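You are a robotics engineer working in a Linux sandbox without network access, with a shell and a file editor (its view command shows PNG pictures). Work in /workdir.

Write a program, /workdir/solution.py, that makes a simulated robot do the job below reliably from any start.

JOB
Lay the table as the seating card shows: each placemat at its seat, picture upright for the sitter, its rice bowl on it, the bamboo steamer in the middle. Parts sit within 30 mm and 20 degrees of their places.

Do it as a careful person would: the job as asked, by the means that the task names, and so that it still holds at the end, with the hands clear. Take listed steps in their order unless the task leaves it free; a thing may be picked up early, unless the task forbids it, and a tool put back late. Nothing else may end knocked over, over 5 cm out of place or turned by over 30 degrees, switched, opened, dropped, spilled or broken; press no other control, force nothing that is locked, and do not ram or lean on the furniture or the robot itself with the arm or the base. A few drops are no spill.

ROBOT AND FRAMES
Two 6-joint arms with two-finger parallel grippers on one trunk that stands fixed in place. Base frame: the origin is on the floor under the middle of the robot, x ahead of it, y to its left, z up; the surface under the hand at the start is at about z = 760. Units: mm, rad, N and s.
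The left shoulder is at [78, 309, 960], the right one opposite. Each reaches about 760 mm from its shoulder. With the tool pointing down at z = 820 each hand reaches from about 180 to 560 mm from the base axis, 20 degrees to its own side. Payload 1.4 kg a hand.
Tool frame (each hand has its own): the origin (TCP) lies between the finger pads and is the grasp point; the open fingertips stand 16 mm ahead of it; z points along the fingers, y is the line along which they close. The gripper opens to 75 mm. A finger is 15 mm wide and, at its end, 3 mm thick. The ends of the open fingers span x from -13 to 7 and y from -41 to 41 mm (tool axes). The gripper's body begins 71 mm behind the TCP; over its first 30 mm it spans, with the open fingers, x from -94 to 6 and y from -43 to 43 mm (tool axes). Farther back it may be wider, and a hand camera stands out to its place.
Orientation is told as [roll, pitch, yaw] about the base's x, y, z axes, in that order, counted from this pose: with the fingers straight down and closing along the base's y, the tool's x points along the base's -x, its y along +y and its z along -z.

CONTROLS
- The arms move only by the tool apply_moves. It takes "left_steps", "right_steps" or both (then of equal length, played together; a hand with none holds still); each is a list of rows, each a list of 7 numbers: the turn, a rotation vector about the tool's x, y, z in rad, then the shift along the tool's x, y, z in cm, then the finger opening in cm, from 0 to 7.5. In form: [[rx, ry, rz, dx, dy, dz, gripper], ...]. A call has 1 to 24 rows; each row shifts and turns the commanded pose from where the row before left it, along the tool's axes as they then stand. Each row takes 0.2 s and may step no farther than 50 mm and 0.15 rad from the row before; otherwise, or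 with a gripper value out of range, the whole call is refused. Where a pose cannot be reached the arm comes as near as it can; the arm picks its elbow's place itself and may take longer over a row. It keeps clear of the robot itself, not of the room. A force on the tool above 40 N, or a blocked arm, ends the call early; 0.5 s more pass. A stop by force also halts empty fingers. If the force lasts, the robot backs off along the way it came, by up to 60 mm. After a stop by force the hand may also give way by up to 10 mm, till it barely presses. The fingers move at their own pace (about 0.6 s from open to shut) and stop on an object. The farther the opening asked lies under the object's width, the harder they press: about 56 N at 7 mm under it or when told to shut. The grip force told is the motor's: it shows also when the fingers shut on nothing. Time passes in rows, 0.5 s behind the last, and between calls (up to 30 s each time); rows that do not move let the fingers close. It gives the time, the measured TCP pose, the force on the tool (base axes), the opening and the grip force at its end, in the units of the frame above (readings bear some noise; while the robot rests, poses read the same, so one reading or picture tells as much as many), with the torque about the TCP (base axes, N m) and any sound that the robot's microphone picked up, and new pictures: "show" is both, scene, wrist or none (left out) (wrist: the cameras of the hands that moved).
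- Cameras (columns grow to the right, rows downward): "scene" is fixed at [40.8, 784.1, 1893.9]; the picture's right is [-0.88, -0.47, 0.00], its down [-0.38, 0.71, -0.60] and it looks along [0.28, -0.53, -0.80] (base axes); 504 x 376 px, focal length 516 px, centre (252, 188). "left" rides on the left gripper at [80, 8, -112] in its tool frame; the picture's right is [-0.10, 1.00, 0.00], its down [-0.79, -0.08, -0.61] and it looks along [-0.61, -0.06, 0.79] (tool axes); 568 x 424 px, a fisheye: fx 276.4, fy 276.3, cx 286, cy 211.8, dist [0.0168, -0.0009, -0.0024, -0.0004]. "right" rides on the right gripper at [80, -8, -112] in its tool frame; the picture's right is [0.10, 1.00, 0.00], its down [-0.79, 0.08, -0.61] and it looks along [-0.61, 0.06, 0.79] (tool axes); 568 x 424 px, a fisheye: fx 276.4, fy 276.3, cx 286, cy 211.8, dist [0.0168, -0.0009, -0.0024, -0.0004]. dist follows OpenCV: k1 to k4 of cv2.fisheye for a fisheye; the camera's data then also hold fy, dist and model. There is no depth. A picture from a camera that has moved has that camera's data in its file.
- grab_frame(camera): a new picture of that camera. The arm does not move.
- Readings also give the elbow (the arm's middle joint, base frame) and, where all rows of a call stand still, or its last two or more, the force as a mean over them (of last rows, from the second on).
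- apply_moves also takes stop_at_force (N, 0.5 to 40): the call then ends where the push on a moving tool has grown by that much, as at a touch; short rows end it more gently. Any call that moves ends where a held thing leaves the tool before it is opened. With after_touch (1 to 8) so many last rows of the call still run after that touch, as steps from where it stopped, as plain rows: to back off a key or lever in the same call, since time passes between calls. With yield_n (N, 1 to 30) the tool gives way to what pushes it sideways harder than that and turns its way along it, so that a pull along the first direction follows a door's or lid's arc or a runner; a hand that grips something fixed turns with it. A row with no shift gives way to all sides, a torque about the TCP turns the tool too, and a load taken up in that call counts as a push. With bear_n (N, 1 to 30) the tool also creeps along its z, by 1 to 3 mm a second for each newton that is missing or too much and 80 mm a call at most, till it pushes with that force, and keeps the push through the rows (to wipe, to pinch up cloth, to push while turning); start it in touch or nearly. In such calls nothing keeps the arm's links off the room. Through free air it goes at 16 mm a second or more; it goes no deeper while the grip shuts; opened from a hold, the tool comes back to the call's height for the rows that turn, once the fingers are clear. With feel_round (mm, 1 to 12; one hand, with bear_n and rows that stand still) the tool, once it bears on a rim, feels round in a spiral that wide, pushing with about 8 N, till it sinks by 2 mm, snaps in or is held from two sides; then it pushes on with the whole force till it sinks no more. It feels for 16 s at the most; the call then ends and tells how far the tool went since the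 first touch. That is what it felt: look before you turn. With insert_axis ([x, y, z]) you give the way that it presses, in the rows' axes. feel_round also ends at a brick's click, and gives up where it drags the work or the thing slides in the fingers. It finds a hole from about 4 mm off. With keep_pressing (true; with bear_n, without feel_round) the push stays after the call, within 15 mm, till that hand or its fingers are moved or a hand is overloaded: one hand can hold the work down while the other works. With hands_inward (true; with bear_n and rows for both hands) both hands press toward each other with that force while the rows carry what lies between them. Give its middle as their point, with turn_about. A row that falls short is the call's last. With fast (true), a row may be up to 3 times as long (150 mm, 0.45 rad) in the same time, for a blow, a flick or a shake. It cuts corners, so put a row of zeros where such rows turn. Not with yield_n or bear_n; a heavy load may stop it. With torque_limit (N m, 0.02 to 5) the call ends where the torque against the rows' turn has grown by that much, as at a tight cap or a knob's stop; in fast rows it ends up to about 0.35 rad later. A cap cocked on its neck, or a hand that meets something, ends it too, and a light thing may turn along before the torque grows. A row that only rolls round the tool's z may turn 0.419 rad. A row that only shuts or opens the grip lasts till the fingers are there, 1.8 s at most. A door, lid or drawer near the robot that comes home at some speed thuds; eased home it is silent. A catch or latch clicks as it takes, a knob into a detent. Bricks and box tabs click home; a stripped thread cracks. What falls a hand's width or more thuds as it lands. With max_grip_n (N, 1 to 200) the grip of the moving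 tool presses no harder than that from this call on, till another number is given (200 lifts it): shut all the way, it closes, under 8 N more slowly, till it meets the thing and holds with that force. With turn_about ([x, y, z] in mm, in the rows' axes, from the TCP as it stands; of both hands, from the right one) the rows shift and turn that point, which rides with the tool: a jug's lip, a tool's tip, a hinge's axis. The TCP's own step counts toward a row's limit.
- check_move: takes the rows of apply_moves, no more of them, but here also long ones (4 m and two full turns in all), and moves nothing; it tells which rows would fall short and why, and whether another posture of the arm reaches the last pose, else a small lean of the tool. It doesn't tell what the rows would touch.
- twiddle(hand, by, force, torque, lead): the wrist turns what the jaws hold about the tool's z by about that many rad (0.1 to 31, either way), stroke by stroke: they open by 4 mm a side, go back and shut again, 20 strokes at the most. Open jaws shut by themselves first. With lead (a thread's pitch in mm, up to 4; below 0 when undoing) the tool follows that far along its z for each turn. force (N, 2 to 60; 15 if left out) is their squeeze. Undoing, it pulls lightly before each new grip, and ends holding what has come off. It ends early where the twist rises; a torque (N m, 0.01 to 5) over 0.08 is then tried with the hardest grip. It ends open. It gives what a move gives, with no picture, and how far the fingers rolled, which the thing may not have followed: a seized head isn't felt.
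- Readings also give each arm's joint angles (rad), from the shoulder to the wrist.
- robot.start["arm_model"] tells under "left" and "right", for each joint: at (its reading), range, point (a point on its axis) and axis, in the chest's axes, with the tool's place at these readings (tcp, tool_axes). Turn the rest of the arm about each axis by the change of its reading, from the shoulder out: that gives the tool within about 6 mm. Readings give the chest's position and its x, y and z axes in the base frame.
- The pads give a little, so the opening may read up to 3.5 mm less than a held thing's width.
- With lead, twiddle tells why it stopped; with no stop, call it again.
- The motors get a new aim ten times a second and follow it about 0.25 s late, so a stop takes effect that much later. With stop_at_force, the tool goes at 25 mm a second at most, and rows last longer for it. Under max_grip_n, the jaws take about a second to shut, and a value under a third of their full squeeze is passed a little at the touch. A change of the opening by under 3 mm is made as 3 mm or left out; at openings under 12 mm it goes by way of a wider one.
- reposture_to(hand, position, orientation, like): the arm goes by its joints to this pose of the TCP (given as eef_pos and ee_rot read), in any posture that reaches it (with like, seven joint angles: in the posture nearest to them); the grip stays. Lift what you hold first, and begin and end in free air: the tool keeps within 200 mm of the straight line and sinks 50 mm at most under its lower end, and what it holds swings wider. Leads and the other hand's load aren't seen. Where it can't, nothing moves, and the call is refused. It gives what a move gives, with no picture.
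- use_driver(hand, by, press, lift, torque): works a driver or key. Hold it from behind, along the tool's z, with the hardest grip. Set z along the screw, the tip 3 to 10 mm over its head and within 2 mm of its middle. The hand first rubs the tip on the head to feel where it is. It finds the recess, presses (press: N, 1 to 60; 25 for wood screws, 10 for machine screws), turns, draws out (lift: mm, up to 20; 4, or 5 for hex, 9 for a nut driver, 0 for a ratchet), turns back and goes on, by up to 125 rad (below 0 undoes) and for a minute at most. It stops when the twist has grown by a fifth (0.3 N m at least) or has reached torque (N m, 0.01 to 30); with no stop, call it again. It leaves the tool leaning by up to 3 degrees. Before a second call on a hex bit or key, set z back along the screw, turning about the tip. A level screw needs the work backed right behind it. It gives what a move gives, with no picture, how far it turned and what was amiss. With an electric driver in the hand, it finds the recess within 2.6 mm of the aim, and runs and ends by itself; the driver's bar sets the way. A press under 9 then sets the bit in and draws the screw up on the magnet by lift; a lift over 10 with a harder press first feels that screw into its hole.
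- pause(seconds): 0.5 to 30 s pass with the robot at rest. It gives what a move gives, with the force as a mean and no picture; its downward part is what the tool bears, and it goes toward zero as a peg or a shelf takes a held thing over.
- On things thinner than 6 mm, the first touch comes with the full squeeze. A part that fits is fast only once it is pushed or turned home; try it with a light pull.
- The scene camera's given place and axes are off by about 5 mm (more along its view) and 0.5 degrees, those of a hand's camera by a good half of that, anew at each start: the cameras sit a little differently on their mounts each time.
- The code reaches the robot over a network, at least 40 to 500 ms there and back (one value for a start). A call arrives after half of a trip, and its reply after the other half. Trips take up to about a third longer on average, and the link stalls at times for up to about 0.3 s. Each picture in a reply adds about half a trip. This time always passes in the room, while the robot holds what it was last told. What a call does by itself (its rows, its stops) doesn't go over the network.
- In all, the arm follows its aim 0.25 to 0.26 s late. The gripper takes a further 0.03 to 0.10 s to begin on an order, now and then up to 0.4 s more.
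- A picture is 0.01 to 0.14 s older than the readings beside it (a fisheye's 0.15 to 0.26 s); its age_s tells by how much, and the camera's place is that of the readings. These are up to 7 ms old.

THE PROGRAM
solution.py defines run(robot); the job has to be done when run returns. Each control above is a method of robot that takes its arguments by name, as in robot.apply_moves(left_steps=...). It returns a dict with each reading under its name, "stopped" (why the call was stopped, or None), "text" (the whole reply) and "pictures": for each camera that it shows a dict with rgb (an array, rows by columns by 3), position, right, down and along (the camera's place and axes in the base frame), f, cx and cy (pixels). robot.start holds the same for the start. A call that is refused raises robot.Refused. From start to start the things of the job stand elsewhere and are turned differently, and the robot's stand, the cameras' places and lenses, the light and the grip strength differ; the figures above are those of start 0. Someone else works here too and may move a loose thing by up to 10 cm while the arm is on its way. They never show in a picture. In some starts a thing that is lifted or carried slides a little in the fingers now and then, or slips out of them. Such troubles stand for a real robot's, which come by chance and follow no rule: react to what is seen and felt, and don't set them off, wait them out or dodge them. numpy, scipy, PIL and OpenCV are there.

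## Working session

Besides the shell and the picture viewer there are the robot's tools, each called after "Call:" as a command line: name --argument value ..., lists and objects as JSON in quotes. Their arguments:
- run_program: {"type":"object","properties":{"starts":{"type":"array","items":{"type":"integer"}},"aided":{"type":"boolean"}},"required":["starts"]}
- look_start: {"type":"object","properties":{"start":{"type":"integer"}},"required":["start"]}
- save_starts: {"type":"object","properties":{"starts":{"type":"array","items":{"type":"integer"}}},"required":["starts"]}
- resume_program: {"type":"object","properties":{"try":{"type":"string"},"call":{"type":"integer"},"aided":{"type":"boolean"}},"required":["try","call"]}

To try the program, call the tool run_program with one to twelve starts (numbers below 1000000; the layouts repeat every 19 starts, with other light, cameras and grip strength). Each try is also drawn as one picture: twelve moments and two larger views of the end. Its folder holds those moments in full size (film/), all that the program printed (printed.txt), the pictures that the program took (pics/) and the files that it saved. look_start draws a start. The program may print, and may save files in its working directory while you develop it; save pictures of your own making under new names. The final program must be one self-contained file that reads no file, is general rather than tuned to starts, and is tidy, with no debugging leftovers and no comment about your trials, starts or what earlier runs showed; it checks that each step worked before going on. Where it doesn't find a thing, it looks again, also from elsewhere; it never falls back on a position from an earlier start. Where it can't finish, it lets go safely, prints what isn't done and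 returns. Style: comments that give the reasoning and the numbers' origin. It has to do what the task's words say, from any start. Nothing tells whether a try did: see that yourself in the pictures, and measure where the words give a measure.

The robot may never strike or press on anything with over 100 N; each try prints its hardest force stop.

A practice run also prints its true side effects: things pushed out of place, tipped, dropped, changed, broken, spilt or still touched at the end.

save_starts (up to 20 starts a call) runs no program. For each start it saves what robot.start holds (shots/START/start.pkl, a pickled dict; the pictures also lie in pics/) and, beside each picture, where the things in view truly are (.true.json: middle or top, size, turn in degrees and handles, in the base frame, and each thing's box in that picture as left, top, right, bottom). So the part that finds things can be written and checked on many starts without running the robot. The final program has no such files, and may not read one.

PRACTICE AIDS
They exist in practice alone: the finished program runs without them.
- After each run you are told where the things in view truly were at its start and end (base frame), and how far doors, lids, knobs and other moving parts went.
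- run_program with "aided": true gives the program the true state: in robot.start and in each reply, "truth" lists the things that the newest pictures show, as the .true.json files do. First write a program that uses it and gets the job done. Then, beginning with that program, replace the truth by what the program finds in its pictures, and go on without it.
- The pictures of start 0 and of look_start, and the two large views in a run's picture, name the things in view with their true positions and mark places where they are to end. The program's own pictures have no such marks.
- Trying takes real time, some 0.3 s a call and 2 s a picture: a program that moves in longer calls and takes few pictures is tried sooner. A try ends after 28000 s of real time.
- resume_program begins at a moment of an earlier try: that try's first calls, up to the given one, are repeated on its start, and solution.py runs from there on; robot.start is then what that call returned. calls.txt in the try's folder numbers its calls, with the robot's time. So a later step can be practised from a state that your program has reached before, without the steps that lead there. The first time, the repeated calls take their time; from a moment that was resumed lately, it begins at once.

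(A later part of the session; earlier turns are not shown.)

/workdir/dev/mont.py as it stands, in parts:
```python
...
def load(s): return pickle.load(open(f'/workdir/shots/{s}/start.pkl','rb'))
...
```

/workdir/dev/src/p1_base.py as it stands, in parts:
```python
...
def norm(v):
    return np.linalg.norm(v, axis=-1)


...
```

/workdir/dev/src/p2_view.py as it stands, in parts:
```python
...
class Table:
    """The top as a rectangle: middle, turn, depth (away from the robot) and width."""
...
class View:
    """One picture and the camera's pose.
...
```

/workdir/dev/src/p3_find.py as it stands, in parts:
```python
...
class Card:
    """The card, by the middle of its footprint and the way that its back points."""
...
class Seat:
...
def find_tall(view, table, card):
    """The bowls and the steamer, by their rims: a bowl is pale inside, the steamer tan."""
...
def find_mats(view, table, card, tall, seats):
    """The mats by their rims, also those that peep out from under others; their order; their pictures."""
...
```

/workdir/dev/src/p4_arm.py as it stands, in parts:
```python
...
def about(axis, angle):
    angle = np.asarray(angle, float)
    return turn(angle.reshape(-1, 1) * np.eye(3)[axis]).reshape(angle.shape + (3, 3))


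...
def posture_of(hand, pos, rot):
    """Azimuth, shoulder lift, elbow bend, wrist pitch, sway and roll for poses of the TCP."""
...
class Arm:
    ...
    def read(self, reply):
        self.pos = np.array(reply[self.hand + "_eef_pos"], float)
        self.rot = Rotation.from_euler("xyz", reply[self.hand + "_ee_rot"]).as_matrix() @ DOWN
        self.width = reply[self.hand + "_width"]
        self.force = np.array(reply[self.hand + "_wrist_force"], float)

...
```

View /workdir/runs/028_start4/film.png

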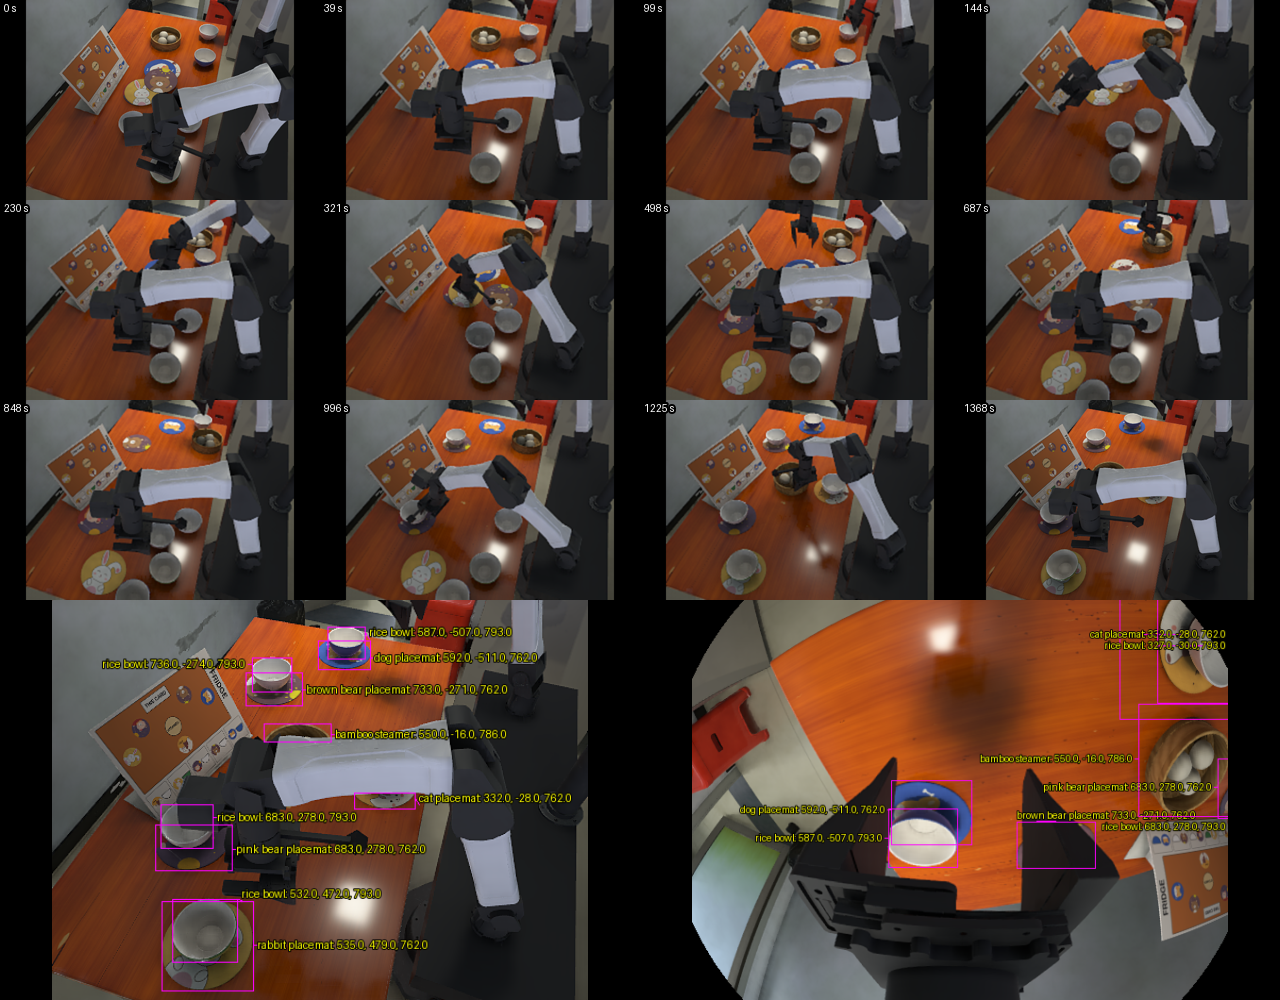

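```bash
cd /workdir; cp -r dev/src dev/src_028; cat > dev/brief.py <<'E'
import sys,re
f=sys.argv[1]; a=int(sys.argv[2]) if len(sys.argv)>2 else 0; b=int(sys.argv[3]) if len(sys.argv)>3 else 999
t=open(f+'/dbg.txt').read()
t=re.sub(r'np\.float\d+\(([^)]*)\)',r'\1',t); t=t.replace('array','')
t=re.sub(r'(\d)\.(?=[ \],])',r'\1',t); t=re.sub(r'(\d+\.\d\d)\d+',r'\1',t); t=re.sub(r'\[ +','[',t); t=re.sub(r' +',' ',t); t=t.replace(' ]',']')
B=t.split('STEP ')
if a==0: print(B[0])
for i,blk in enumerate(B[1:]):
    if not a<=i<b: continue
    L=blk.split('\n'); h=L[0]
    for x,y in (('drag a mat to its seat','drag'),('peel a mat off','peel'),('set a bowl in its place','set'),('set a steamer in its place','set'),('drag a mat aside','aside'),('ease the card off a seat','card'),('turn a mat','TURN'),('park a bowl','park'),('park a steamer','park')): h=h.replace(x,y)
    h=re.sub(r' rolls.*','',h); h=re.sub(r'press \[.*?\] ','',h); h=re.sub(r' move \[.*?\]','',h)
    out=[]
    for l in L[1:]:
        l=l.strip()
        if l.startswith('look'): out.append(l[4:])
        elif l.startswith('hover'): out.append('h'+l[l.rfind('] ')+1:])
        elif l.startswith(('HIND','SEARCH','END','GOALS','card (','card None','Trace','File')) or 'Error' in l: out.append('\n   '+l[:600])
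    print(h,'=>',' '.join(out))
E
python3 dev/brief.py runs/028_start0
```

```text
table [564 -8] 3.16 [702 1240] [[0, 1, 2], [0, 2, 3], [0, 1, 2, 3], [0, 3], [0, 1], [0, 1], [0, 3]]
card view right 400 [0] (([823, -30]), 5.57) False
card [-12 499 -244 -1 -12 -501 145 277 144 -281] [-28 -2] [6 7 12 11 11]
card view left 400 [0, 1] (([822, -20]), 4.59) False
card view right 330 [0] (([823, -28]), 5.52) False
card [-12 499 -11 -502 -243 -2 145 277 145 -282] [-28 -2] [6 13 8 12 12]
card view left 330 [0, 1] (([823, -21]), 4.48) False
card [-12 -499 -12 502 -244 2 145 281 144 -278] [-28 2] [12 6 9 11 10]
card view right 470 [0] (([823, -28]), 5.61) True
MAP bowl[336 221] bowl[317 386] brown[491 -36]a-105/4 dog[524 -100]/1 rabbit[545 69]a-21/1 mat[505 -115] bowl[321 -239] bowl[352 -526] bowl[559 309] mat[554 72] steamer[588 -384] bias [4 1 -0 -1 1 2] [-1 0 -2 0 0 0]

0 c24 t52 park l bowl[559 309] to [363 522]  => h None #10 l -bowl[559 309] +bowl[559 377] mat[543 78]d[-10 6]
1 c29 t71 park r bowl[321 -239] to [302 -183]  => h [2 3] #12 r bowl[294 -169]d[-8 14] #13 r dog[521 -102]/1d[-8 -6]
2 c48 t105 park r steamer[586 -385] to [362 -350]  => h [-1 -3] #15 r steamer[356 -333]d[-6 17] #16 l
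3 c67 t144 park l bowl[558 377] to [363 522]  => h [-0 1] #18 l #19 l brown[489 -45]a-102/4d[2 -9] dog[526 -113]/1d[5 -10] rabbit[542 62]a-21/1d[-2 -11] mat[504 -130]d[3 -13]
4 c85 t183 peel r brown[489 -45]a-102/4 to [361 3] rho 60 tilt 0.20 => h None #21 r dog[520 -110]a-48/1d[-6 3] #22 r dog[522 -102]a-48/1d[2 8] mat[552 71]d[9 -8] steamer[353 -342]d[-3 -9]
5 c104 t221 peel r dog[522 -102]a-48/1 to [605 -151] rho 76 tilt 0.55 => h None #24 r brown[365 7]a-87d[0 0] dog[592 -94]a9/1d[-13 57] cat[501 -117]a-63d[-1 0] mat[537 65]d[-15 -6] #25 r bowl[350 -532]d[-1 -14]
6 c119 t251 peel r dog[594 -93]a9/1 to [594 -288] rho 60 tilt 0.35 => h None #27 r dog[620 -297]a42d[26 -8]
7 c135 t281 drag r dog[620 -297]a42 to [580 -507] turn 43 rho 75 tilt 0.20 => h None #29 r dog[573 -495]a-12d[-7 12]
8 c152 t308 TURN r dog[573 -495]a-12 to [529 -471] turn -10 rho 75 tilt 0.20 => h None #31 r dog[527 -473]a-0d[-1 -2]
9 c165 t328 drag r dog[527 -473]a-0 to [580 -507] turn 0 rho 52 tilt 0.25 => h None #33 r dog[596 -511]a-0d[16 -4]
10 c179 t351 drag r dog[596 -511]a-0 to [580 -507] turn 0 rho 52 tilt 0.25 => h None #35 r dog[583 -506]a-0d[3 1] #36 l mat[549 67]d[9 2]
11 c194 t378 peel l rabbit[540 65]a-21/1 to [507 108] rho 81 tilt 0.20 => h None #38 l rabbit[502 72]a18/2d[-5 -36] steamer[361 -334]d[6 9] #39 l
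12 c210 t408 peel l rabbit[500 68]a18/2 to [517 206] rho 70 tilt 0.20 => h None #41 l rabbit[486 194]a81/1d[-31 -12] pink[554 72]a3d[5 5] #42 l
13 c228 t442 peel l rabbit[484 190]a84/1 to [521 256] rho 60 tilt 0.20 => h None #44 l rabbit[511 271]a81d[-10 15]
14 c242 t465 drag l pink[553 72]a3 to [693 280] turn 3 rho 35 tilt 0.45 => h None #46 l pink[686 247]a12d[-7 -34] #47 l bowl[295 -184]d[-5 -11]
15 c262 t502 drag l brown[369 9]a-87 to [607 37] turn -24 rho 64 tilt 0.20 => h None #49 l brown[610 51]a-57d[3 14] cat[503 -118]a-63d[-1 9] bowl[297 -171]d[2 13]
16 c280 t533 drag r brown[610 51]a-57 to [673 -90] turn -16 rho 64 tilt 0.65 => h None #51 r brown[620 24]a-63d[-52 114]
17 c295 t564 drag r brown[620 24]a-63 to [679 -113] turn -19 rho 64 tilt 0.65 => h None #53 r brown[641 0]a-66d[-38 113]
18 c309 t590 drag r brown[641 0]a-66 to [680 -149] turn -22 rho 64 tilt 0.60 => h None #55 r brown[654 -38]a-69d[-26 112]
19 c324 t617 TURN r brown[654 -38]a-69 to [549 71] turn -63 rho 75 tilt 0.55 => h None #57 r brown[528 74]a6d[-20 3] pink[681 236]a9d[-4 -8]
20 c340 t645 drag r brown[528 74]a6 to [723 -277] turn 6 rho 35 tilt 0.55 => h None #59 r brown[723 -285]a-30d[-0 -7] pink[687 245]a12d[6 9]
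21 c362 t685 TURN r brown[723 -285]a-30 to [628 -285] turn -31 rho 75 tilt 0.45 => h None #61 r brown[652 -281]a6d[23 4]
22 c375 t709 drag r brown[652 -281]a6 to [723 -277] turn 6 rho 75 tilt 0.50 => h None #63 r brown[723 -268]a-6d[-0 9] #64 l
23 c392 t739 drag l pink[686 246]a12 to [693 280] turn 9 rho 75 tilt 0.55 => h None #66 l pink[701 264]a6d[8 -16]
24 c405 t762 drag l pink[701 264]a6 to [693 280] turn -0 rho 15 tilt 0.60 => h None #68 l pink[700 280]a6d[7 -0] #69 l
25 c420 t788 drag l rabbit[510 271]a81 to [524 493] turn 77 rho 75 tilt 0.25 => h None #71 l rabbit[521 490]a15d[-4 -2]
26 c435 t815 TURN l rabbit[521 490]a15 to [519 430] turn 15 rho 64 tilt 0.20 => h None #73 l rabbit[525 429]a3d[6 -1]
27 c449 t837 drag l rabbit[525 429]a3 to [524 493] turn 2 rho 52 tilt 0.25 => h None #75 l rabbit[530 491]a-0d[6 -2] #76 r
28 c466 t865 drag r cat[502 -119]a-63 to [320 -19] turn -64 rho 75 tilt 0.00 => h None #78 r cat[314 -17]a3d[-6 2] #79 r brown[724 -262]a-6d[1 16] bowl[353 -516]d[0 13]
29 c483 t898 set r bowl[353 -516] to [724 -270]  => h [9 -9] #81 r #82 l
30 c503 t941 set l bowl[365 523] to [697 279]  => h [3 3] #84 l #85 r bowl[336 238]d[1 16] cat[315 -8]a3d[1 9]
31 c523 t983 set r bowl[295 -170] to [579 -507]  => h [0 -4] #87 r bowl[587 -514]d[8 -7] #88 l bowl[337 222]d[2 -16]
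32 c543 t1024 set l bowl[318 386] to [526 491]  => h [3 1] #90 l #91 l
33 c561 t1060 set l bowl[335 222] to [316 -16]  => h [-5 -3] #93 l bowl[322 -9]d[5 6] #94 r
34 c580 t1096 set r steamer[354 -333] to [544 -7]  => h [3 -7] #96 r bowl[726 -279]d[-2 -10] #97 r #98 r #99 r #100 l #101 l 
   END bowl[319 -7] bowl[532 493] brown[722 -269]a-6 dog[582 -505]a-0 rabbit[530 490]a-0 cat[314 -18]a3 bowl[587 -514] bowl[725 -275] pink[700 279]a6 steamer[544 -15] bowl[699 284] 
   GOALS {'dog': [580.0, -507.0], 'rabbit': [524.0, 493.0], 'cat': [320.0, -19.0], 'pink': [693.0, 280.0], 'brown': [723.0, -277.0]} middle [536 -7] table [564 -8] 3.16 card [823 -28] [823 -28]
```

```bash
cd /workdir; python3 dev/brief.py runs/028_start4
```

```text
table [566 -15] 2.52 [701 1243] [[1, 2, 3], [0, 1, 2, 3], [1], [0, 3], [0, 1], [0, 1], [0, 3]]
card view left 400 [0] None False
card view right 400 [0] (([749, 91]), -0.01) False
card view left 330 [0] None False
card view right 330 [0] (([748, 92]), 0.00) False
card [-11 500 -243 -0 -10 -500 145 279 145 -280] [-26 -0] [5 7 10 9 10]
card view left 470 [0, 1] (([751, 87]), -0.43) True
MAP bowl[321 402] bowl[295 175] brown[493 -26]a-105/4 rabbit[554 73]a-18/1 mat[524 -109]/1 mat[505 -120] mat[483 -20] bowl[339 -480] bowl[314 -252] bowl[506 269] steamer[572 -349] bias [-1 1 -1 -0 -2 0] [-0 2 2 -0 2 1]

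0 c25 t49 park l bowl[506 269] to [383 276]  => h [6 9] #10 l brown[489 -33]a-102/4d[-4 -7] dog[518 -103]/1d[-7 6] bowl[382 284]d[-0 8] ERR pink b[563 70]z762t0 map mat[485 -25]/1 da0 #11 r ERR pink b[563 70]z762t0 map mat[485 -25]/1 da0
1 c44 t88 park r bowl[341 -478] to [320 -568]  => h [2 -3] #13 r bowl[324 -556]d[4 12] ERR pink b[563 70]z762t0 map mat[485 -25]/1 da0
2 c60 t111 park r steamer[568 -346] to [382 -395]  => h [4 -1] #15 r bowl[316 -243]d[1 9] ERR pink b[563 70]z762t0 map mat[485 -25]/1 da0
3 c76 t137 card l card to (([778, 88]), -7.84)  => h None 
   card (([769, 87]), -6.03) expected [778 88] -7.84
4 c88 t160 card l card to (([784, 91]), -10.44)  => h None 
   card (([775, 86]), -7.87) expected [784 91] -10.44
5 c99 t179 card l card to (([791, 90]), -12.29)  => h None 
   card (([782, 86]), -9.72) expected [791 90] -12.29
6 c110 t197 card l card to (([791, 88]), -12.25)  => h None 
   card (([782, 86]), -9.77) expected [791 88] -12.25 #24 r -brown[491 -38]a-99/4 -bowl[324 -556] +bowl[320 -501] +mat[560 86]/1 rabbit[571 86]a-18d[17 14] dog[516 -87]/1d[-3 20] mat[494 -101]d[-5 19] bowl[310 -224]d[-5 19] steamer[387 -371]d[0 25] ERR rabbit[554 69]z766t0 map rabbit[571 86]a-18 da-3 rice b[336 -556]z789t0 map bowl[320 -501] da0 rice b[321 -243]z789t0 map bowl[310 -224] da0 #25 r brown[490 -19]a-99/4d[4 7] rabbit[559 86]a-15/1d[-1 -0] ERR rabbit[554 69]z766t0 map rabbit[559 86]a-15/1 da-6 pink b[563 70]z762t0 map mat[494 -100] da0 rice b[336 -556]z789t0 map bowl[319 -498] da0 rice b[321 -243]z789t0 map bowl[310 -222] da0
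7 c126 t223 peel r brown[490 -19]a-99/4 to [337 5] rho 60 tilt 0.25 => h None #27 r -rabbit[559 86]a-15/1 rabbit[555 68]a-18d[-14 -18] dog[518 -104]a-45/1d[2 -17] mat[497 -117]d[3 -17] brown[430 -27]a-108/3d[93 -32] ERR pink b[563 70]z762t0 map mat[497 -117] da0 rice b[336 -556]z789t0 map bowl[319 -498] da0 rice b[321 -243]z789t0 map bowl[310 -222] da0 #28 r +mat[569 83] rabbit[557 81]a-18/1d[2 14] dog[514 -89]a-45/1d[-4 15] mat[493 -100]d[-4 17] brown[431 -12]a-108/3d[1 16] ERR rice b[336 -556]z789t0 map bowl[319 -491] da0 rice b[321 -243]z789t0 map bowl[310 -223] da0
8 c144 t254 peel l brown[431 -12]a-108/3 to [359 32] rho 60 tilt 0.20 => h None #30 l rabbit[555 73]a-18/1d[-2 -8] dog[521 -99]a-45/1d[7 -10] mat[500 -113]d[7 -13] brown[368 38]d[9 7] mat[551 76]d[-18 -7] ERR rice b[336 -556]z789t0 map bowl[319 -491] da0 rice b[321 -243]z789t0 map bowl[310 -223] da0 #31 l bowl[299 186]d[7 5] mat[561 76]d[10 -1] ERR rice b[336 -556]z789t0 map bowl[319 -491] da0 rice b[321 -243]z789t0 map bowl[310 -223] da0
9 c160 t283 peel l rabbit[557 73]a-18/1 to [513 105] rho 80 tilt 0.20 => h None #33 l rabbit[531 74]a3/1d[17 -32] brown[368 38]a-102d[0 0] bowl[317 -239]d[7 -16] steamer[389 -389]d[2 -18] ERR rice b[336 -556]z789t0 map bowl[319 -491] da0 #34 l ERR rice b[336 -556]z789t0 map bowl[319 -491] da0
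10 c176 t309 peel l rabbit[534 71]a3/1 to [510 164] rho 75 tilt 0.20 => h None #36 l rabbit[489 136]a57/2d[-21 -28] pink[561 73]a9d[-2 1] ERR rice b[336 -556]z789t0 map bowl[319 -491] da0 #37 l ERR rice b[336 -556]z789t0 map bowl[319 -491] da0
11 c192 t336 peel l rabbit[491 133]a57/2 to [567 264] rho 60 tilt 0.25 => h None #39 l rabbit[550 288]a84d[-17 24] ERR rice b[336 -556]z789t0 map bowl[319 -491] da0
12 c206 t357 drag l rabbit[550 288]a84 to [533 484] turn 76 rho 75 tilt 0.40 => h None #41 l rabbit[538 477]a9d[5 -8] ERR rice b[336 -556]z789t0 map bowl[319 -491] da0 #42 l steamer[386 -397]d[-3 -8] ERR rice b[336 -556]z789t0 map bowl[319 -491] da0
13 c223 t384 drag l pink[563 74]a9 to [678 272] turn 8 rho 35 tilt 0.35 => h None #44 l pink[660 225]a24d[-19 -47] ERR rice b[336 -556]z789t0 map bowl[319 -491] da0
14 c240 t409 drag l pink[660 225]a24 to [678 272] turn 19 rho 75 tilt 0.50 => h None #46 l pink[670 240]a21d[-8 -32] ERR rice b[336 -556]z789t0 map bowl[319 -491] da0
15 c254 t431 drag l pink[670 240]a21 to [678 272] turn 15 rho 75 tilt 0.50 => h None #48 l mat[516 -94]d[16 18] pink[680 247]a18d[2 -25] ERR rice b[336 -556]z789t0 map bowl[319 -491] da0
16 c268 t452 TURN l pink[680 247]a18 to [623 276] turn 18 rho 75 tilt 0.55 => h None #50 l pink[628 279]a-6d[5 3] ERR rice b[336 -556]z789t0 map bowl[319 -491] da0
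17 c280 t472 drag l pink[628 279]a-6 to [678 272] turn -6 rho 75 tilt 0.35 => h None #52 l pink[684 275]a-0d[6 3] ERR rice b[336 -556]z789t0 map bowl[319 -491] da0 #53 r dog[518 -91]a-45/1d[1 8] mat[496 -105]d[-20 -11] bowl[311 -231]d[-4 9] steamer[383 -378]d[-3 19] bowl[321 -531]d[3 -40] ERR rice b[336 -556]z789t0 map bowl[321 -531] da0
18 c297 t498 peel r dog[518 -91]a-45/1 to [600 -140] rho 76 tilt 0.55 => h None #55 r dog[579 -75]a12/1d[-22 65] cat[498 -115]d[2 -11] #56 r dog[581 -59]a15/1d[2 15] cat[498 -101]a-60d[1 14] steamer[398 -375]d[14 3] bowl[335 -507]d[13 24] ERR rice b[336 -556]z789t0 map bowl[335 -507] da0
19 c312 t525 peel r dog[581 -59]a15/1 to [629 -240] rho 60 tilt 0.45 => h None #58 r dog[649 -245]a45d[20 -5] cat[500 -116]a-57d[2 -14] ERR rice b[336 -556]z789t0 map bowl[335 -507] da0
20 c327 t550 drag r dog[649 -245]a45 to [578 -515] turn 44 rho 64 tilt 0.30 => h None #60 r dog[563 -502]d[-14 14] ERR rice b[336 -556]z789t0 map bowl[335 -507] da0 #61 l bowl[317 -245]d[6 -14] steamer[387 -397]d[-11 -22] ERR rice b[336 -556]z789t0 map bowl[335 -507] da0
21 c346 t581 park l bowl[317 -245] to [382 526]  => h [5 11] #63 l bowl[317 400]d[-3 -8] bowl[388 533]d[7 7] ERR rice b[336 -556]z789t0 map bowl[335 -507] da0 #64 r -bowl[335 -507] +bowl[324 -556]
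22 c366 t620 park r bowl[324 -556] to [400 -574]  => h [-0 -4] #66 r dog[560 -501]a-12d[-3 1]
23 c382 t645 drag r dog[560 -501]a-12 to [578 -515] turn -9 rho 75 tilt 0.30 => h None #68 r dog[592 -516]a-3d[14 -0]
24 c395 t663 drag r dog[592 -516]a-3 to [578 -515] turn 0 rho 52 tilt 0.25 => h None #70 r dog[582 -516]a-6d[4 -1] #71 r
25 c410 t684 park r steamer[386 -395] to [333 -407]  => h [-1 1] #73 r #74 l
26 c429 t712 aside r cat[502 -118]a-60 to [519 -99] turn -11 rho 75 tilt 0.20 => h None #76 r bowl[320 411]d[2 11] cat[522 -97]a-54d[3 2] bowl[381 288]d[-3 11]
27 c441 t732 drag r brown[366 34]a-102 to [497 -288] turn -62 rho 75 tilt 0.25 => h None #78 r #79 r
28 c447 t741 drag r brown[367 31]a-102 to [497 -289] turn -62 rho 75 tilt 0.25 => h None #81 r brown[494 -275]d[-3 13]
29 c467 t771 drag r cat[523 -96]a-51 to [324 -26] turn -51 rho 64 tilt 0.00 => h None #83 r cat[319 -16]a-12d[-4 9] brown[494 -277]a-27d[-0 -2]
30 c484 t797 drag r brown[494 -277]a-27 to [723 -289] turn -26 rho 64 tilt 0.50 => h None #85 r brown[726 -279]a-0d[3 10] #86 r
31 c503 t826 TURN r cat[320 -16]a-12 to [328 -67] turn -12 rho 75 tilt 0.20 => h None #88 r cat[335 -73]a-3d[7 -6]
32 c517 t844 drag l cat[335 -73]a-3 to [324 -26] turn -3 rho 52 tilt 0.20 => h None #90 l pink[680 274]a-0d[-8 -2] #91 l cat[329 -25]a3d[0 0] pink[688 273]a-0d[8 -1] #92 r
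33 c536 t875 set r bowl[399 -573] to [725 -284]  => h [4 -2] #94 r bowl[719 -303]d[-6 -20]
34 c553 t908 set r bowl[719 -303] to [731 -264]  => h [7 13] #96 r bowl[734 -281]d[3 -17] #97 l
35 c572 t941 set l bowl[383 280] to [692 270]  => h [-0 10] #99 l bowl[708 265]d[16 -5]
36 c589 t973 set l bowl[708 265] to [675 277]  => h [-9 -3] #101 l bowl[689 275]d[14 -2] #102 l
37 c607 t1005 hand a bowl over l bowl[388 533] to [315 2]  => h [0 4] #104 l
38 c625 t1040 set r bowl[318 -2] to [579 -515]  => h [-1 2] #106 r #107 l rabbit[547 476]a9d[8 1]
39 c647 t1082 set l bowl[323 402] to [540 480]  => h [-2 -1] #109 l bowl[548 485]d[7 5] rabbit[538 476]a9d[-10 1]
40 c663 t1109 set l bowl[548 485] to [528 476]  => h [1 -2] #111 l bowl[539 470]d[11 -5] #112 l bowl[297 179]d[-1 9] steamer[338 -417]d[5 -9]
41 c681 t1139 set l bowl[297 179] to [327 -28]  => h [8 3] #114 l #115 r steamer[333 -409]d[-5 9]
42 c700 t1169 set r steamer[333 -409] to [548 -16]  => h [4 2] #117 r steamer[552 -30]d[4 -14]
43 c717 t1201 set l steamer[552 -30] to [543 -2]  => h [0 7] 
   HINDERED ['time: 1226.8', "left hand out of reach, approached as far as the arm can: row 1 (row 1: the arm can't take that pose from this posture; short by 0.0 mm and 0.07 rad)", "left joints allow a turn about the tool's z of: [0.17, -1.22]"] [488 64 806] [506 56 802] [-33 55 50 177 -1 108] #119 l -steamer[488 64] +steamer[533 -10] bowl[322 -29]d[-7 6] bowl[692 283]d[0 16] pink[686 279]a-0d[2 9]
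44 c733 t1232 set r steamer[533 -10] to [548 -16]  => h [3 15] #121 r steamer[552 -29]d[4 -13]
45 c750 t1262 set l steamer[552 -29] to [544 -3]  => h [2 6] 
   HINDERED ['time: 1287.1', "left hand out of reach, approached as far as the arm can: row 1 (row 1: the arm can't take that pose from this posture; short by 0.0 mm and 0.07 rad)", "left joints allow a turn about the tool's z of: [0.17, -1.22]"] [489 63 811] [506 55 802] [-33 55 50 177 -1 108] #123 l -steamer[489 63] +steamer[535 -10]
46 c766 t1292 set r steamer[535 -10] to [548 -16]  => h [-1 13] #125 r steamer[554 -28]d[7 -12]
47 c783 t1321 set r steamer[554 -28] to [541 -4]  => h [6 17] #127 r bowl[535 491]d[-4 20] steamer[544 -16]d[3 -13] #128 r #129 r #130 r #131 l bowl[538 475]d[4 -15] bowl[689 274]d[-3 -10] #132 l 
   END bowl[538 471] bowl[325 -28] rabbit[538 476]a9 dog[582 -516]a-3 cat[328 -29]a3 brown[726 -280]a-0 bowl[581 -513] bowl[690 268] pink[684 270]a-0 bowl[733 -282] steamer[544 -16] 
   GOALS {'rabbit': [533.0, 484.0], 'cat': [324.0, -26.0], 'dog': [578.0, -515.0], 'pink': [698.0, 270.0], 'brown': [723.0, -289.0]} middle [540 -17] table [566 -15] 2.52 card [751 87] [782 86]
```

```bash
cd /workdir
awk '/^STEP (14|16|17|20) /{p=1} /^STEP (15|18|21) /{p=0} p' runs/028_start0/dbg.txt | cut -c1-220; awk '/^STEP (13|14|27) /{p=1} /^STEP (15|28) /{p=0} p' runs/028_start4/dbg.txt | cut -c1-220; grep -h bare runs/028*/dbg.txt | awk '{printf "%s/%s ", $3,$2}'
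```

```text
STEP 14 c242 t465 drag a mat to its seat l pink[553  72]a3 to [693. 280.] turn 3 press [-35.   0.] rho 35 move [150. 222.] tilt 0.45 rolls [-1. -2.]
  hover [] None
  bare 1522 88
  slide err [-16.  10.] lead [14. 10.] z 768
  slide err [-4.  1.] lead [ 1. 17.] z 768
  slide err [5. 3.] lead [-11.  15.] z 769
  slide err [-0. -1.] lead [-6. 18.] z 769
  slide err [2. 9.] lead [-14.  11.] z 768
  slide err [2. 3.] lead [-19.  12.] z 769
  look#46 l pink[686 247]a12d[ -7 -34]
  look#47 l bowl[ 295 -184]d[ -5 -11]
STEP 16 c280 t533 drag a mat to its seat r brown[610  51]a-57 to [673. -90.] turn -16 press [  0. -64.] rho 64 move [  47. -148.] tilt 0.65 rolls [0. 2.]
  hover [] None
  bare 1560 0
  slide err [-13.  10.] lead [  9. -14.] z 761
  slide err [  3. -16.] lead [-4. -5.] z 760
  slide err [-4.  3.] lead [ -3. -17.] z 759
  slide err [-2.  1.] lead [ -6. -15.] z 759
  look#51 r brown[620  24]a-63d[-52 114]
STEP 17 c295 t564 drag a mat to its seat r brown[620  24]a-63 to [ 679. -113.] turn -19 press [  0. -64.] rho 64 move [  39. -144.] tilt 0.65 rolls [-2. -0.]
  hover [] None
  bare 1524 0
  slide err [-13.   2.] lead [  3. -16.] z 764
  slide err [ 2. -6.] lead [ -9. -14.] z 760
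  slide err [ 1. -7.] lead [ -8. -19.] z 758
  slide err [-1. -1.] lead [ -7. -24.] z 759
  look#53 r brown[641   0]a-66d[-38 113]
STEP 20 c340 t645 drag a mat to its seat r brown[528  74]a6 to [ 723. -277.] turn 6 press [-35.   0.] rho 35 move [ 210. -379.] tilt 0.55 rolls [-1. -2.]
  hover [] None
  bare 1560 0
  slide err [-17.  -6.] lead [15. -8.] z 764
  slide err [-1. -2.] lead [  0. -13.] z 765
  slide err [2. 4.] lead [ -6. -13.] z 764
  slide err [ 2. -7.] lead [-7. -8.] z 764
  slide err [-1. -4.] lead [ -8. -13.] z 764
  slide err [-1. -0.] lead [-10. -15.] z 764
  slide err [1. 2.] lead [-11. -15.] z 763
  slide err [-4.  7.] lead [ -5. -16.] z 762
  slide err [-13.   5.] lead [  7. -11.] z 761
  slide err [-5.  5.] lead [-2. -7.] z 762
  look#59 r brown[ 723 -285]a-30d[-0 -7] pink[687 245]a12d[6 9]
STEP 13 c223 t384 drag a mat to its seat l pink[563  74]a9 to [678. 272.] turn 8 press [-34.  -9.] rho 35 move [124. 208.] tilt 0.35 rolls [-0. -2.]
  hover [] None
  bare 1556 77
  slide err [-9.  1.] lead [ 7. 15.] z 761
  slide err [-4. -4.] lead [ 0. 16.] z 760
  slide err [0. 0.] lead [-3. 13.] z 760
  slide err [-3. -3.] lead [ 1. 13.] z 759
  slide err [-1. -5.] lead [ 3. 11.] z 759
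  look#44 l pink[660 225]a24d[-19 -47] ERR rice b[ 336. -556.]z789t0 map bowl[ 319 -491] da0
STEP 14 c240 t409 drag a mat to its seat l pink[660 225]a24 to [678. 272.] turn 19 press [-19. -72.] rho 75 move [46. 48.] tilt 0.50 rolls [-1. -2.]
  hover [] None
  bare 1198 103
  slide err [-21.   3.] lead [16.  4.] z 758
  slide err [-4.  3.] lead [-1.  7.] z 757
  look#46 l pink[670 240]a21d[ -8 -32] ERR rice b[ 336. -556.]z789t0 map bowl[ 319 -491] da0
STEP 27 c441 t732 drag a mat to its seat r brown[366  34]a-102 to [ 497. -288.] turn -62 press [38. 65.] rho 75 move [ 165. -413.] tilt 0.25 rolls [1. 1.]
  hover [('bowl', array([284., 201.]), 7), ('bowl', array([377., 318.]), 3)] None
  look#78 r
  look#79 r
0/1431 4/1560 3/1342 4/1268 2/1341 0/1547 1/1446 0/1468 0/1350 0/1555 88/1522 0/1448 0/1560 0/1524 0/1529 0/1439 0/1560 0/1369 0/1560 24/795 69/1545 0/1359 0/1430 0/1541 0/1320 0/1553 0/1509 0/1483 0/1424 0/1432 0/993 77/1556 103/1198 63/947 114/1317 100/1544 3/1560 3/1327 3/1516 4/1080 2/1505 0/1470 0/1270 0/1531 0/1039 0/1521 
```

```bash
cd /workdir/dev; cat >> ds.py <<'E'
import json
def log_of(run):
    L=pickle.load(open(f'/workdir/runs/{run}/log.pkl','rb'))
    seats=next((e['seats'] for e in L if e['seats']),None); S=[]
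    for xy,p,t in seats or []:
        S.append(Seat(xy,p)); S[-1].tint=t
    for e in L: e['run']=run; e['S']=S; e['card']=e['card'] and Card(*e['card'])
    return L
def view_in(e,bias=None):
    p=dict(e['pic']); f=f"/workdir/runs/{e['run']}/pics/{e['call']:03d}_{e['hand']}.png"
    p['rgb']=cv2.imread(f)[...,::-1] if os.path.exists(f) else cv2.imdecode(p['rgb'],1)
    return View(p,NS(hand=e['hand'],rot=e['rot'],pos=e['pos'],bias=e['bias'] if bias is None else bias))
E
cat > t38.py <<'E'
exec(open('ds.py').read())
import sys
run=sys.argv[1]; L=log_of(run); print(sum(os.path.exists(f"/workdir/runs/{run}/pics/{e['call']:03d}_{e['hand']}.png") for e in L),len(L))
R=[]
for n,e in enumerate(L):
    if e['table'] is None: continue
    roll=posture_of(e['hand'],e['pos'],e['rot'])[5]
    if abs(roll)<0.5: continue
    t=Table(e['table']); row=[]
    for mode in (0,1,2):
        b=e['bias'].copy()
        if mode>=1: b[3:]=b[3:]@about(2,roll)
        if mode==2: b[:3]=b[:3]@about(2,roll)
        v=view_in(e,b); F=find_tall(v,t,e['card']); F+=[m for m in find_mats(v,t,e['card'],F,e['S']) if m.seat]
        err=[min((f.xy-np.array(x['centre'][:2]) for x in e['truth'] if f.kind in x['name']),key=norm,default=np.full(2,np.nan)) for f in F if f.doubt<9]
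        row.append(np.mean(err,0) if err else np.full(2,np.nan))
    print(n,e['tag'][:9],e['hand'][0],'roll %.1f'%roll,e['pos'][:2],np.degrees(e['bias'][3:]),*row); R.append(norm(np.array(row)))
print(np.nanmean(R,0),np.nanmedian(R,0))
E
(OMP_NUM_THREADS=1 python3 t38.py 028_start0 > /tmp/a0.txt & OMP_NUM_THREADS=1 python3 t38.py 028_start4 > /tmp/a4.txt; wait); cat /tmp/a0.txt /tmp/a4.txt | grep -v "nan nan. .nan nan. .nan"
```

```text
9 102
14 last_look r roll -1.2 [ 512.  -349.2] [ 0.1 -0.2  0.1] [-7.5  4.3] [-6.7  3.2] [-5.6  4.2]
19 look_from l roll 1.4 [454.2 -29.4] [-1.   1.4  1.7] [  5.9 -12.2] [-0.8 -6.7] [-5.7 -5.7]
22 look_from r roll 1.4 [ 518.1 -131. ] [ 0.3 -0.2  0.1] [-5.3 -1. ] [-3.7  0.8] [-6.2  0.7]
23 last_look r roll -0.8 [596.1 -99. ] [ 0.3 -0.2  0.1] [-3.5  3.9] [-10.6  15.5] [-10.7  18. ]
25 look_from r roll 1.4 [ 554.1 -127. ] [ 0.4 -0.3  0.1] [-4.1 -0.6] [-0.4  2.1] [-3.5  2.1]
26 last_look r roll -0.7 [ 575.3 -153.3] [ 0.4 -0.3  0.1] [-5.2  1.1] [-5.1 -0. ] [-4.7  1.8]
30 last_look r roll -0.5 [ 503.9 -524.1] [ 0.3 -0.3  0.1] [-3.4 -1.1] [-4.1 -1.4] [-3.  -1.1]
36 look_from l roll 1.4 [507.5  66.6] [-0.7  1.5  1.5] [ 4.2 -7.2] [-2.3 -5.8] [-6.2 -6.1]
39 look_from l roll 1.4 [475.6  64.5] [-0.6  1.6  1.6] [ 5.2 -7.7] [-3.4 -6.3] [-7.  -7.6]
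42 look_from l roll 1.4 [476.  176.1] [-0.5  1.6  1.6] [ 6.  -4.2] [-2.5 -5.8] [-5.7 -7.8]
45 last_look l roll -1.1 [514.6  84.2] [-0.4  1.6  1.6] [ 0.  -6.2] [-1.2 -1.7] [-2.6  0.7]
52 last_look r roll -1.9 [618.1 -54.6] [ 0.3 -0.2  0.1] [-2.8  1.1] [-2.1  0.3] [-3.1  3.6]
54 last_look r roll -1.9 [640.9 -76.8] [ 0.4 -0.3  0.1] [-3.1  1.2] [-2.2  0.1] [-3.2  3.2]
56 last_look r roll -0.8 [ 610.1 -101.1] [ 0.4 -0.3  0.1] [-2.8  1.5] [-3.1  0. ] [-2.4  1.7]
58 last_look r roll -1.1 [486.1  74.8] [ 0.5 -0.3 -0. ] [-2.1  8.2] [-1.3  3.8] [-1.3  6.4]
60 last_look r roll -1.9 [ 668.6 -358.5] [ 0.5 -0.3 -0. ] [-1.8 -2.8] [-1.6 -5.6] [-0.6 -2. ]
62 last_look r roll 1.0 [ 576.6 -303.5] [ 0.4 -0.3 -0.1] [-1.5  1.3] [0.5 1.2] [-2.3  2. ]
65 last_look l roll -1.2 [653.8 180.2] [-0.9  1.5  1.8] [ 0.  -3.3] [0.5 1.9] [-2.8  5. ]
67 last_look l roll 0.9 [668.2 257.6] [-1.   1.5  1.8] [7.4 8. ] [ 0.1 -2.6] [-1.8 -4.7]
77 last_look r roll -1.6 [ 503.3 -197. ] [ 0.5 -0.3 -0.1] [-5.5 -1.2] [-2.4 -3.1] [-1.7 -0.2]
80 last_look r roll 0.6 [ 288.4 -517.1] [ 0.4 -0.2  0. ] [-0.2 -0.9] [ 1.2 -1.6] [-1.1 -0.3]
86 last_look r roll 0.8 [ 301.6 -110.9] [ 0.4 -0.4  0. ] [-5.  -2.6] [-5.  -0.7] [-5.6 -3.3]
95 last_look r roll -0.5 [ 380.  -414.3] [ 0.3 -0.4  0.1] [-4.9 -2. ] [-5.1 -2.5] [-3.7 -1.1]
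[5.7 4.8 5.8] [5.3 4.  5. ]
14 133
14 last_look r roll -0.6 [ 502.  -280.9] [-0.3  1.8  0.9] [-4.6 -4.3] [-6.2 -2.4] [-6.4 -1. ]
24 look_from r roll 1.4 [482.5 -62.7] [-0.3  1.8  1. ] [ 0.9 28.8] [-7.7 10.8] [-9.   7.7]
25 look_from r roll 1.4 [478.6 -51.9] [-0.   1.7  1.2] [-2.3 22. ] [-4.7 11.8] [-6.3  7.5]
26 last_look r roll -0.6 [434.6  15.3] [0.1 1.5 1.4] [3.7 8.9] [0.1 9.1] [-1.9  9.4]
28 look_from r roll 1.4 [437.5 -44.6] [0.2 1.6 1.2] [-5.  17.1] [-4.3  7.9] [-4.1  4.2]
31 look_from l roll 1.4 [514.4  66.8] [-0.1 -2.3  0.5] [-3.7  3.7] [4.6 5.8] [5.3 6.6]
34 look_from l roll 1.4 [498.5  66.2] [-0.2 -2.2  0.4] [-6.1  1. ] [4.4 4. ] [4.9 5. ]
37 look_from l roll 1.4 [477.9 121.2] [-0.3 -2.1  0.4] [-5.4  0.9] [4.5 5.4] [4.6 6.6]
45 last_look l roll -0.9 [623.  165.5] [-0.1 -2.1  0.4] [-2.2  2.1] [-1.  -2.7] [-0.1 -3.5]
47 last_look l roll -1.0 [633.8 174.7] [ 0.  -2.2  0.4] [-0.9 15.5] [ 2.  -3.3] [ 2.5 -4. ]
51 last_look l roll 0.9 [560.3 312.1] [ 0.2 -2.3  0.4] [-6.9 -3.4] [-2.6  7.9] [-1.9  8.4]
53 look_from r roll 1.4 [ 510.7 -120.5] [0.3 1.5 1.4] [-1.9 16.7] [-5.3  9.4] [-6.5  5.4]
54 last_look r roll -0.8 [588.5 -88.2] [0.5 1.3 1.4] [3.6 7.1] [0.7 7.9] [-1.7  8.8]
56 look_from r roll 1.4 [ 543.5 -107.4] [0.6 1.4 1.3] [ 0.8 13.7] [-2.8  9.4] [-3.9  5.3]
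57 last_look r roll -0.7 [ 591.4 -115.6] [0.7 1.4 1.2] [ 9.  -0.3] [1.2 0.9] [-0.7  2.4]
62 last_look l roll 1.9 [ 311.6 -185.7] [ 0.2 -2.3  0.4] [-2.4 17.2] [ 1.2 -0.2] [ 0.6 -5.1]
67 last_look r roll 0.8 [ 560.6 -430.7] [0.3 1.6 1.1] [-3.6  9.8] [-7.8  3.6] [-9.6  0.6]
77 last_look r roll 0.6 [395.5  80.6] [0.1 1.6 0.9] [-11.2  15.8] [-10.4  14.6] [-8.9  9.8]
80 last_look r roll 0.6 [393.6  81.7] [0.3 1.7 0.9] [-8.9 16. ] [-7.8 11.2] [-5.6  8.9]
82 last_look r roll -1.6 [ 508.5 -163. ] [0.2 1.7 1. ] [ 7.9 -3.4] [ 2.6 -2.4] [-5.2 -1.7]
95 last_look r roll 1.6 [ 645.1 -290. ] [0.3 1.8 0.9] [4.4 5.5] [0.3 3.2] [-3.  -4.1]
100 last_look l roll 1.7 [640.1 283.5] [ 0.2 -2.3  0.4] [-3.4 -5.5] [ 4.6 -5. ] [ 4.3 -4.8]
110 last_look l roll 0.5 [524.  424.2] [ 0.2 -2.4  0.4] [ 5.5 -4.7] [ 7.1 -1.2] [ 8.3 -0.4]
116 last_look r roll 0.6 [ 254.6 -429.2] [0.1 1.7 0.8] [-2.7 -4.3] [-8.3 -3.2] [-10.5  -6.1]
120 last_look r roll 1.6 [459.1 -47.1] [0.2 1.7 0.7] [-4.2 15.3] [-6.7 10.6] [-11.5   0.2]
122 last_look l roll 1.9 [517.5  35. ] [ 0.2 -2.3  0.4] [-3.   4.7] [ 3.8 -3.7] [ 5.4 -7.3]
124 last_look r roll 1.4 [462.3 -56.6] [0.2 1.7 0.7] [-3.1 16. ] [-6.  12.2] [-5.8  3.7]
126 last_look r roll 1.6 [478.3 -55.6] [0.3 1.7 0.6] [-5.6 13.4] [-7.8  9.5] [-8.2 -0. ]
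[11.7  8.3  7.9] [9.3 8.2 8.2]
```

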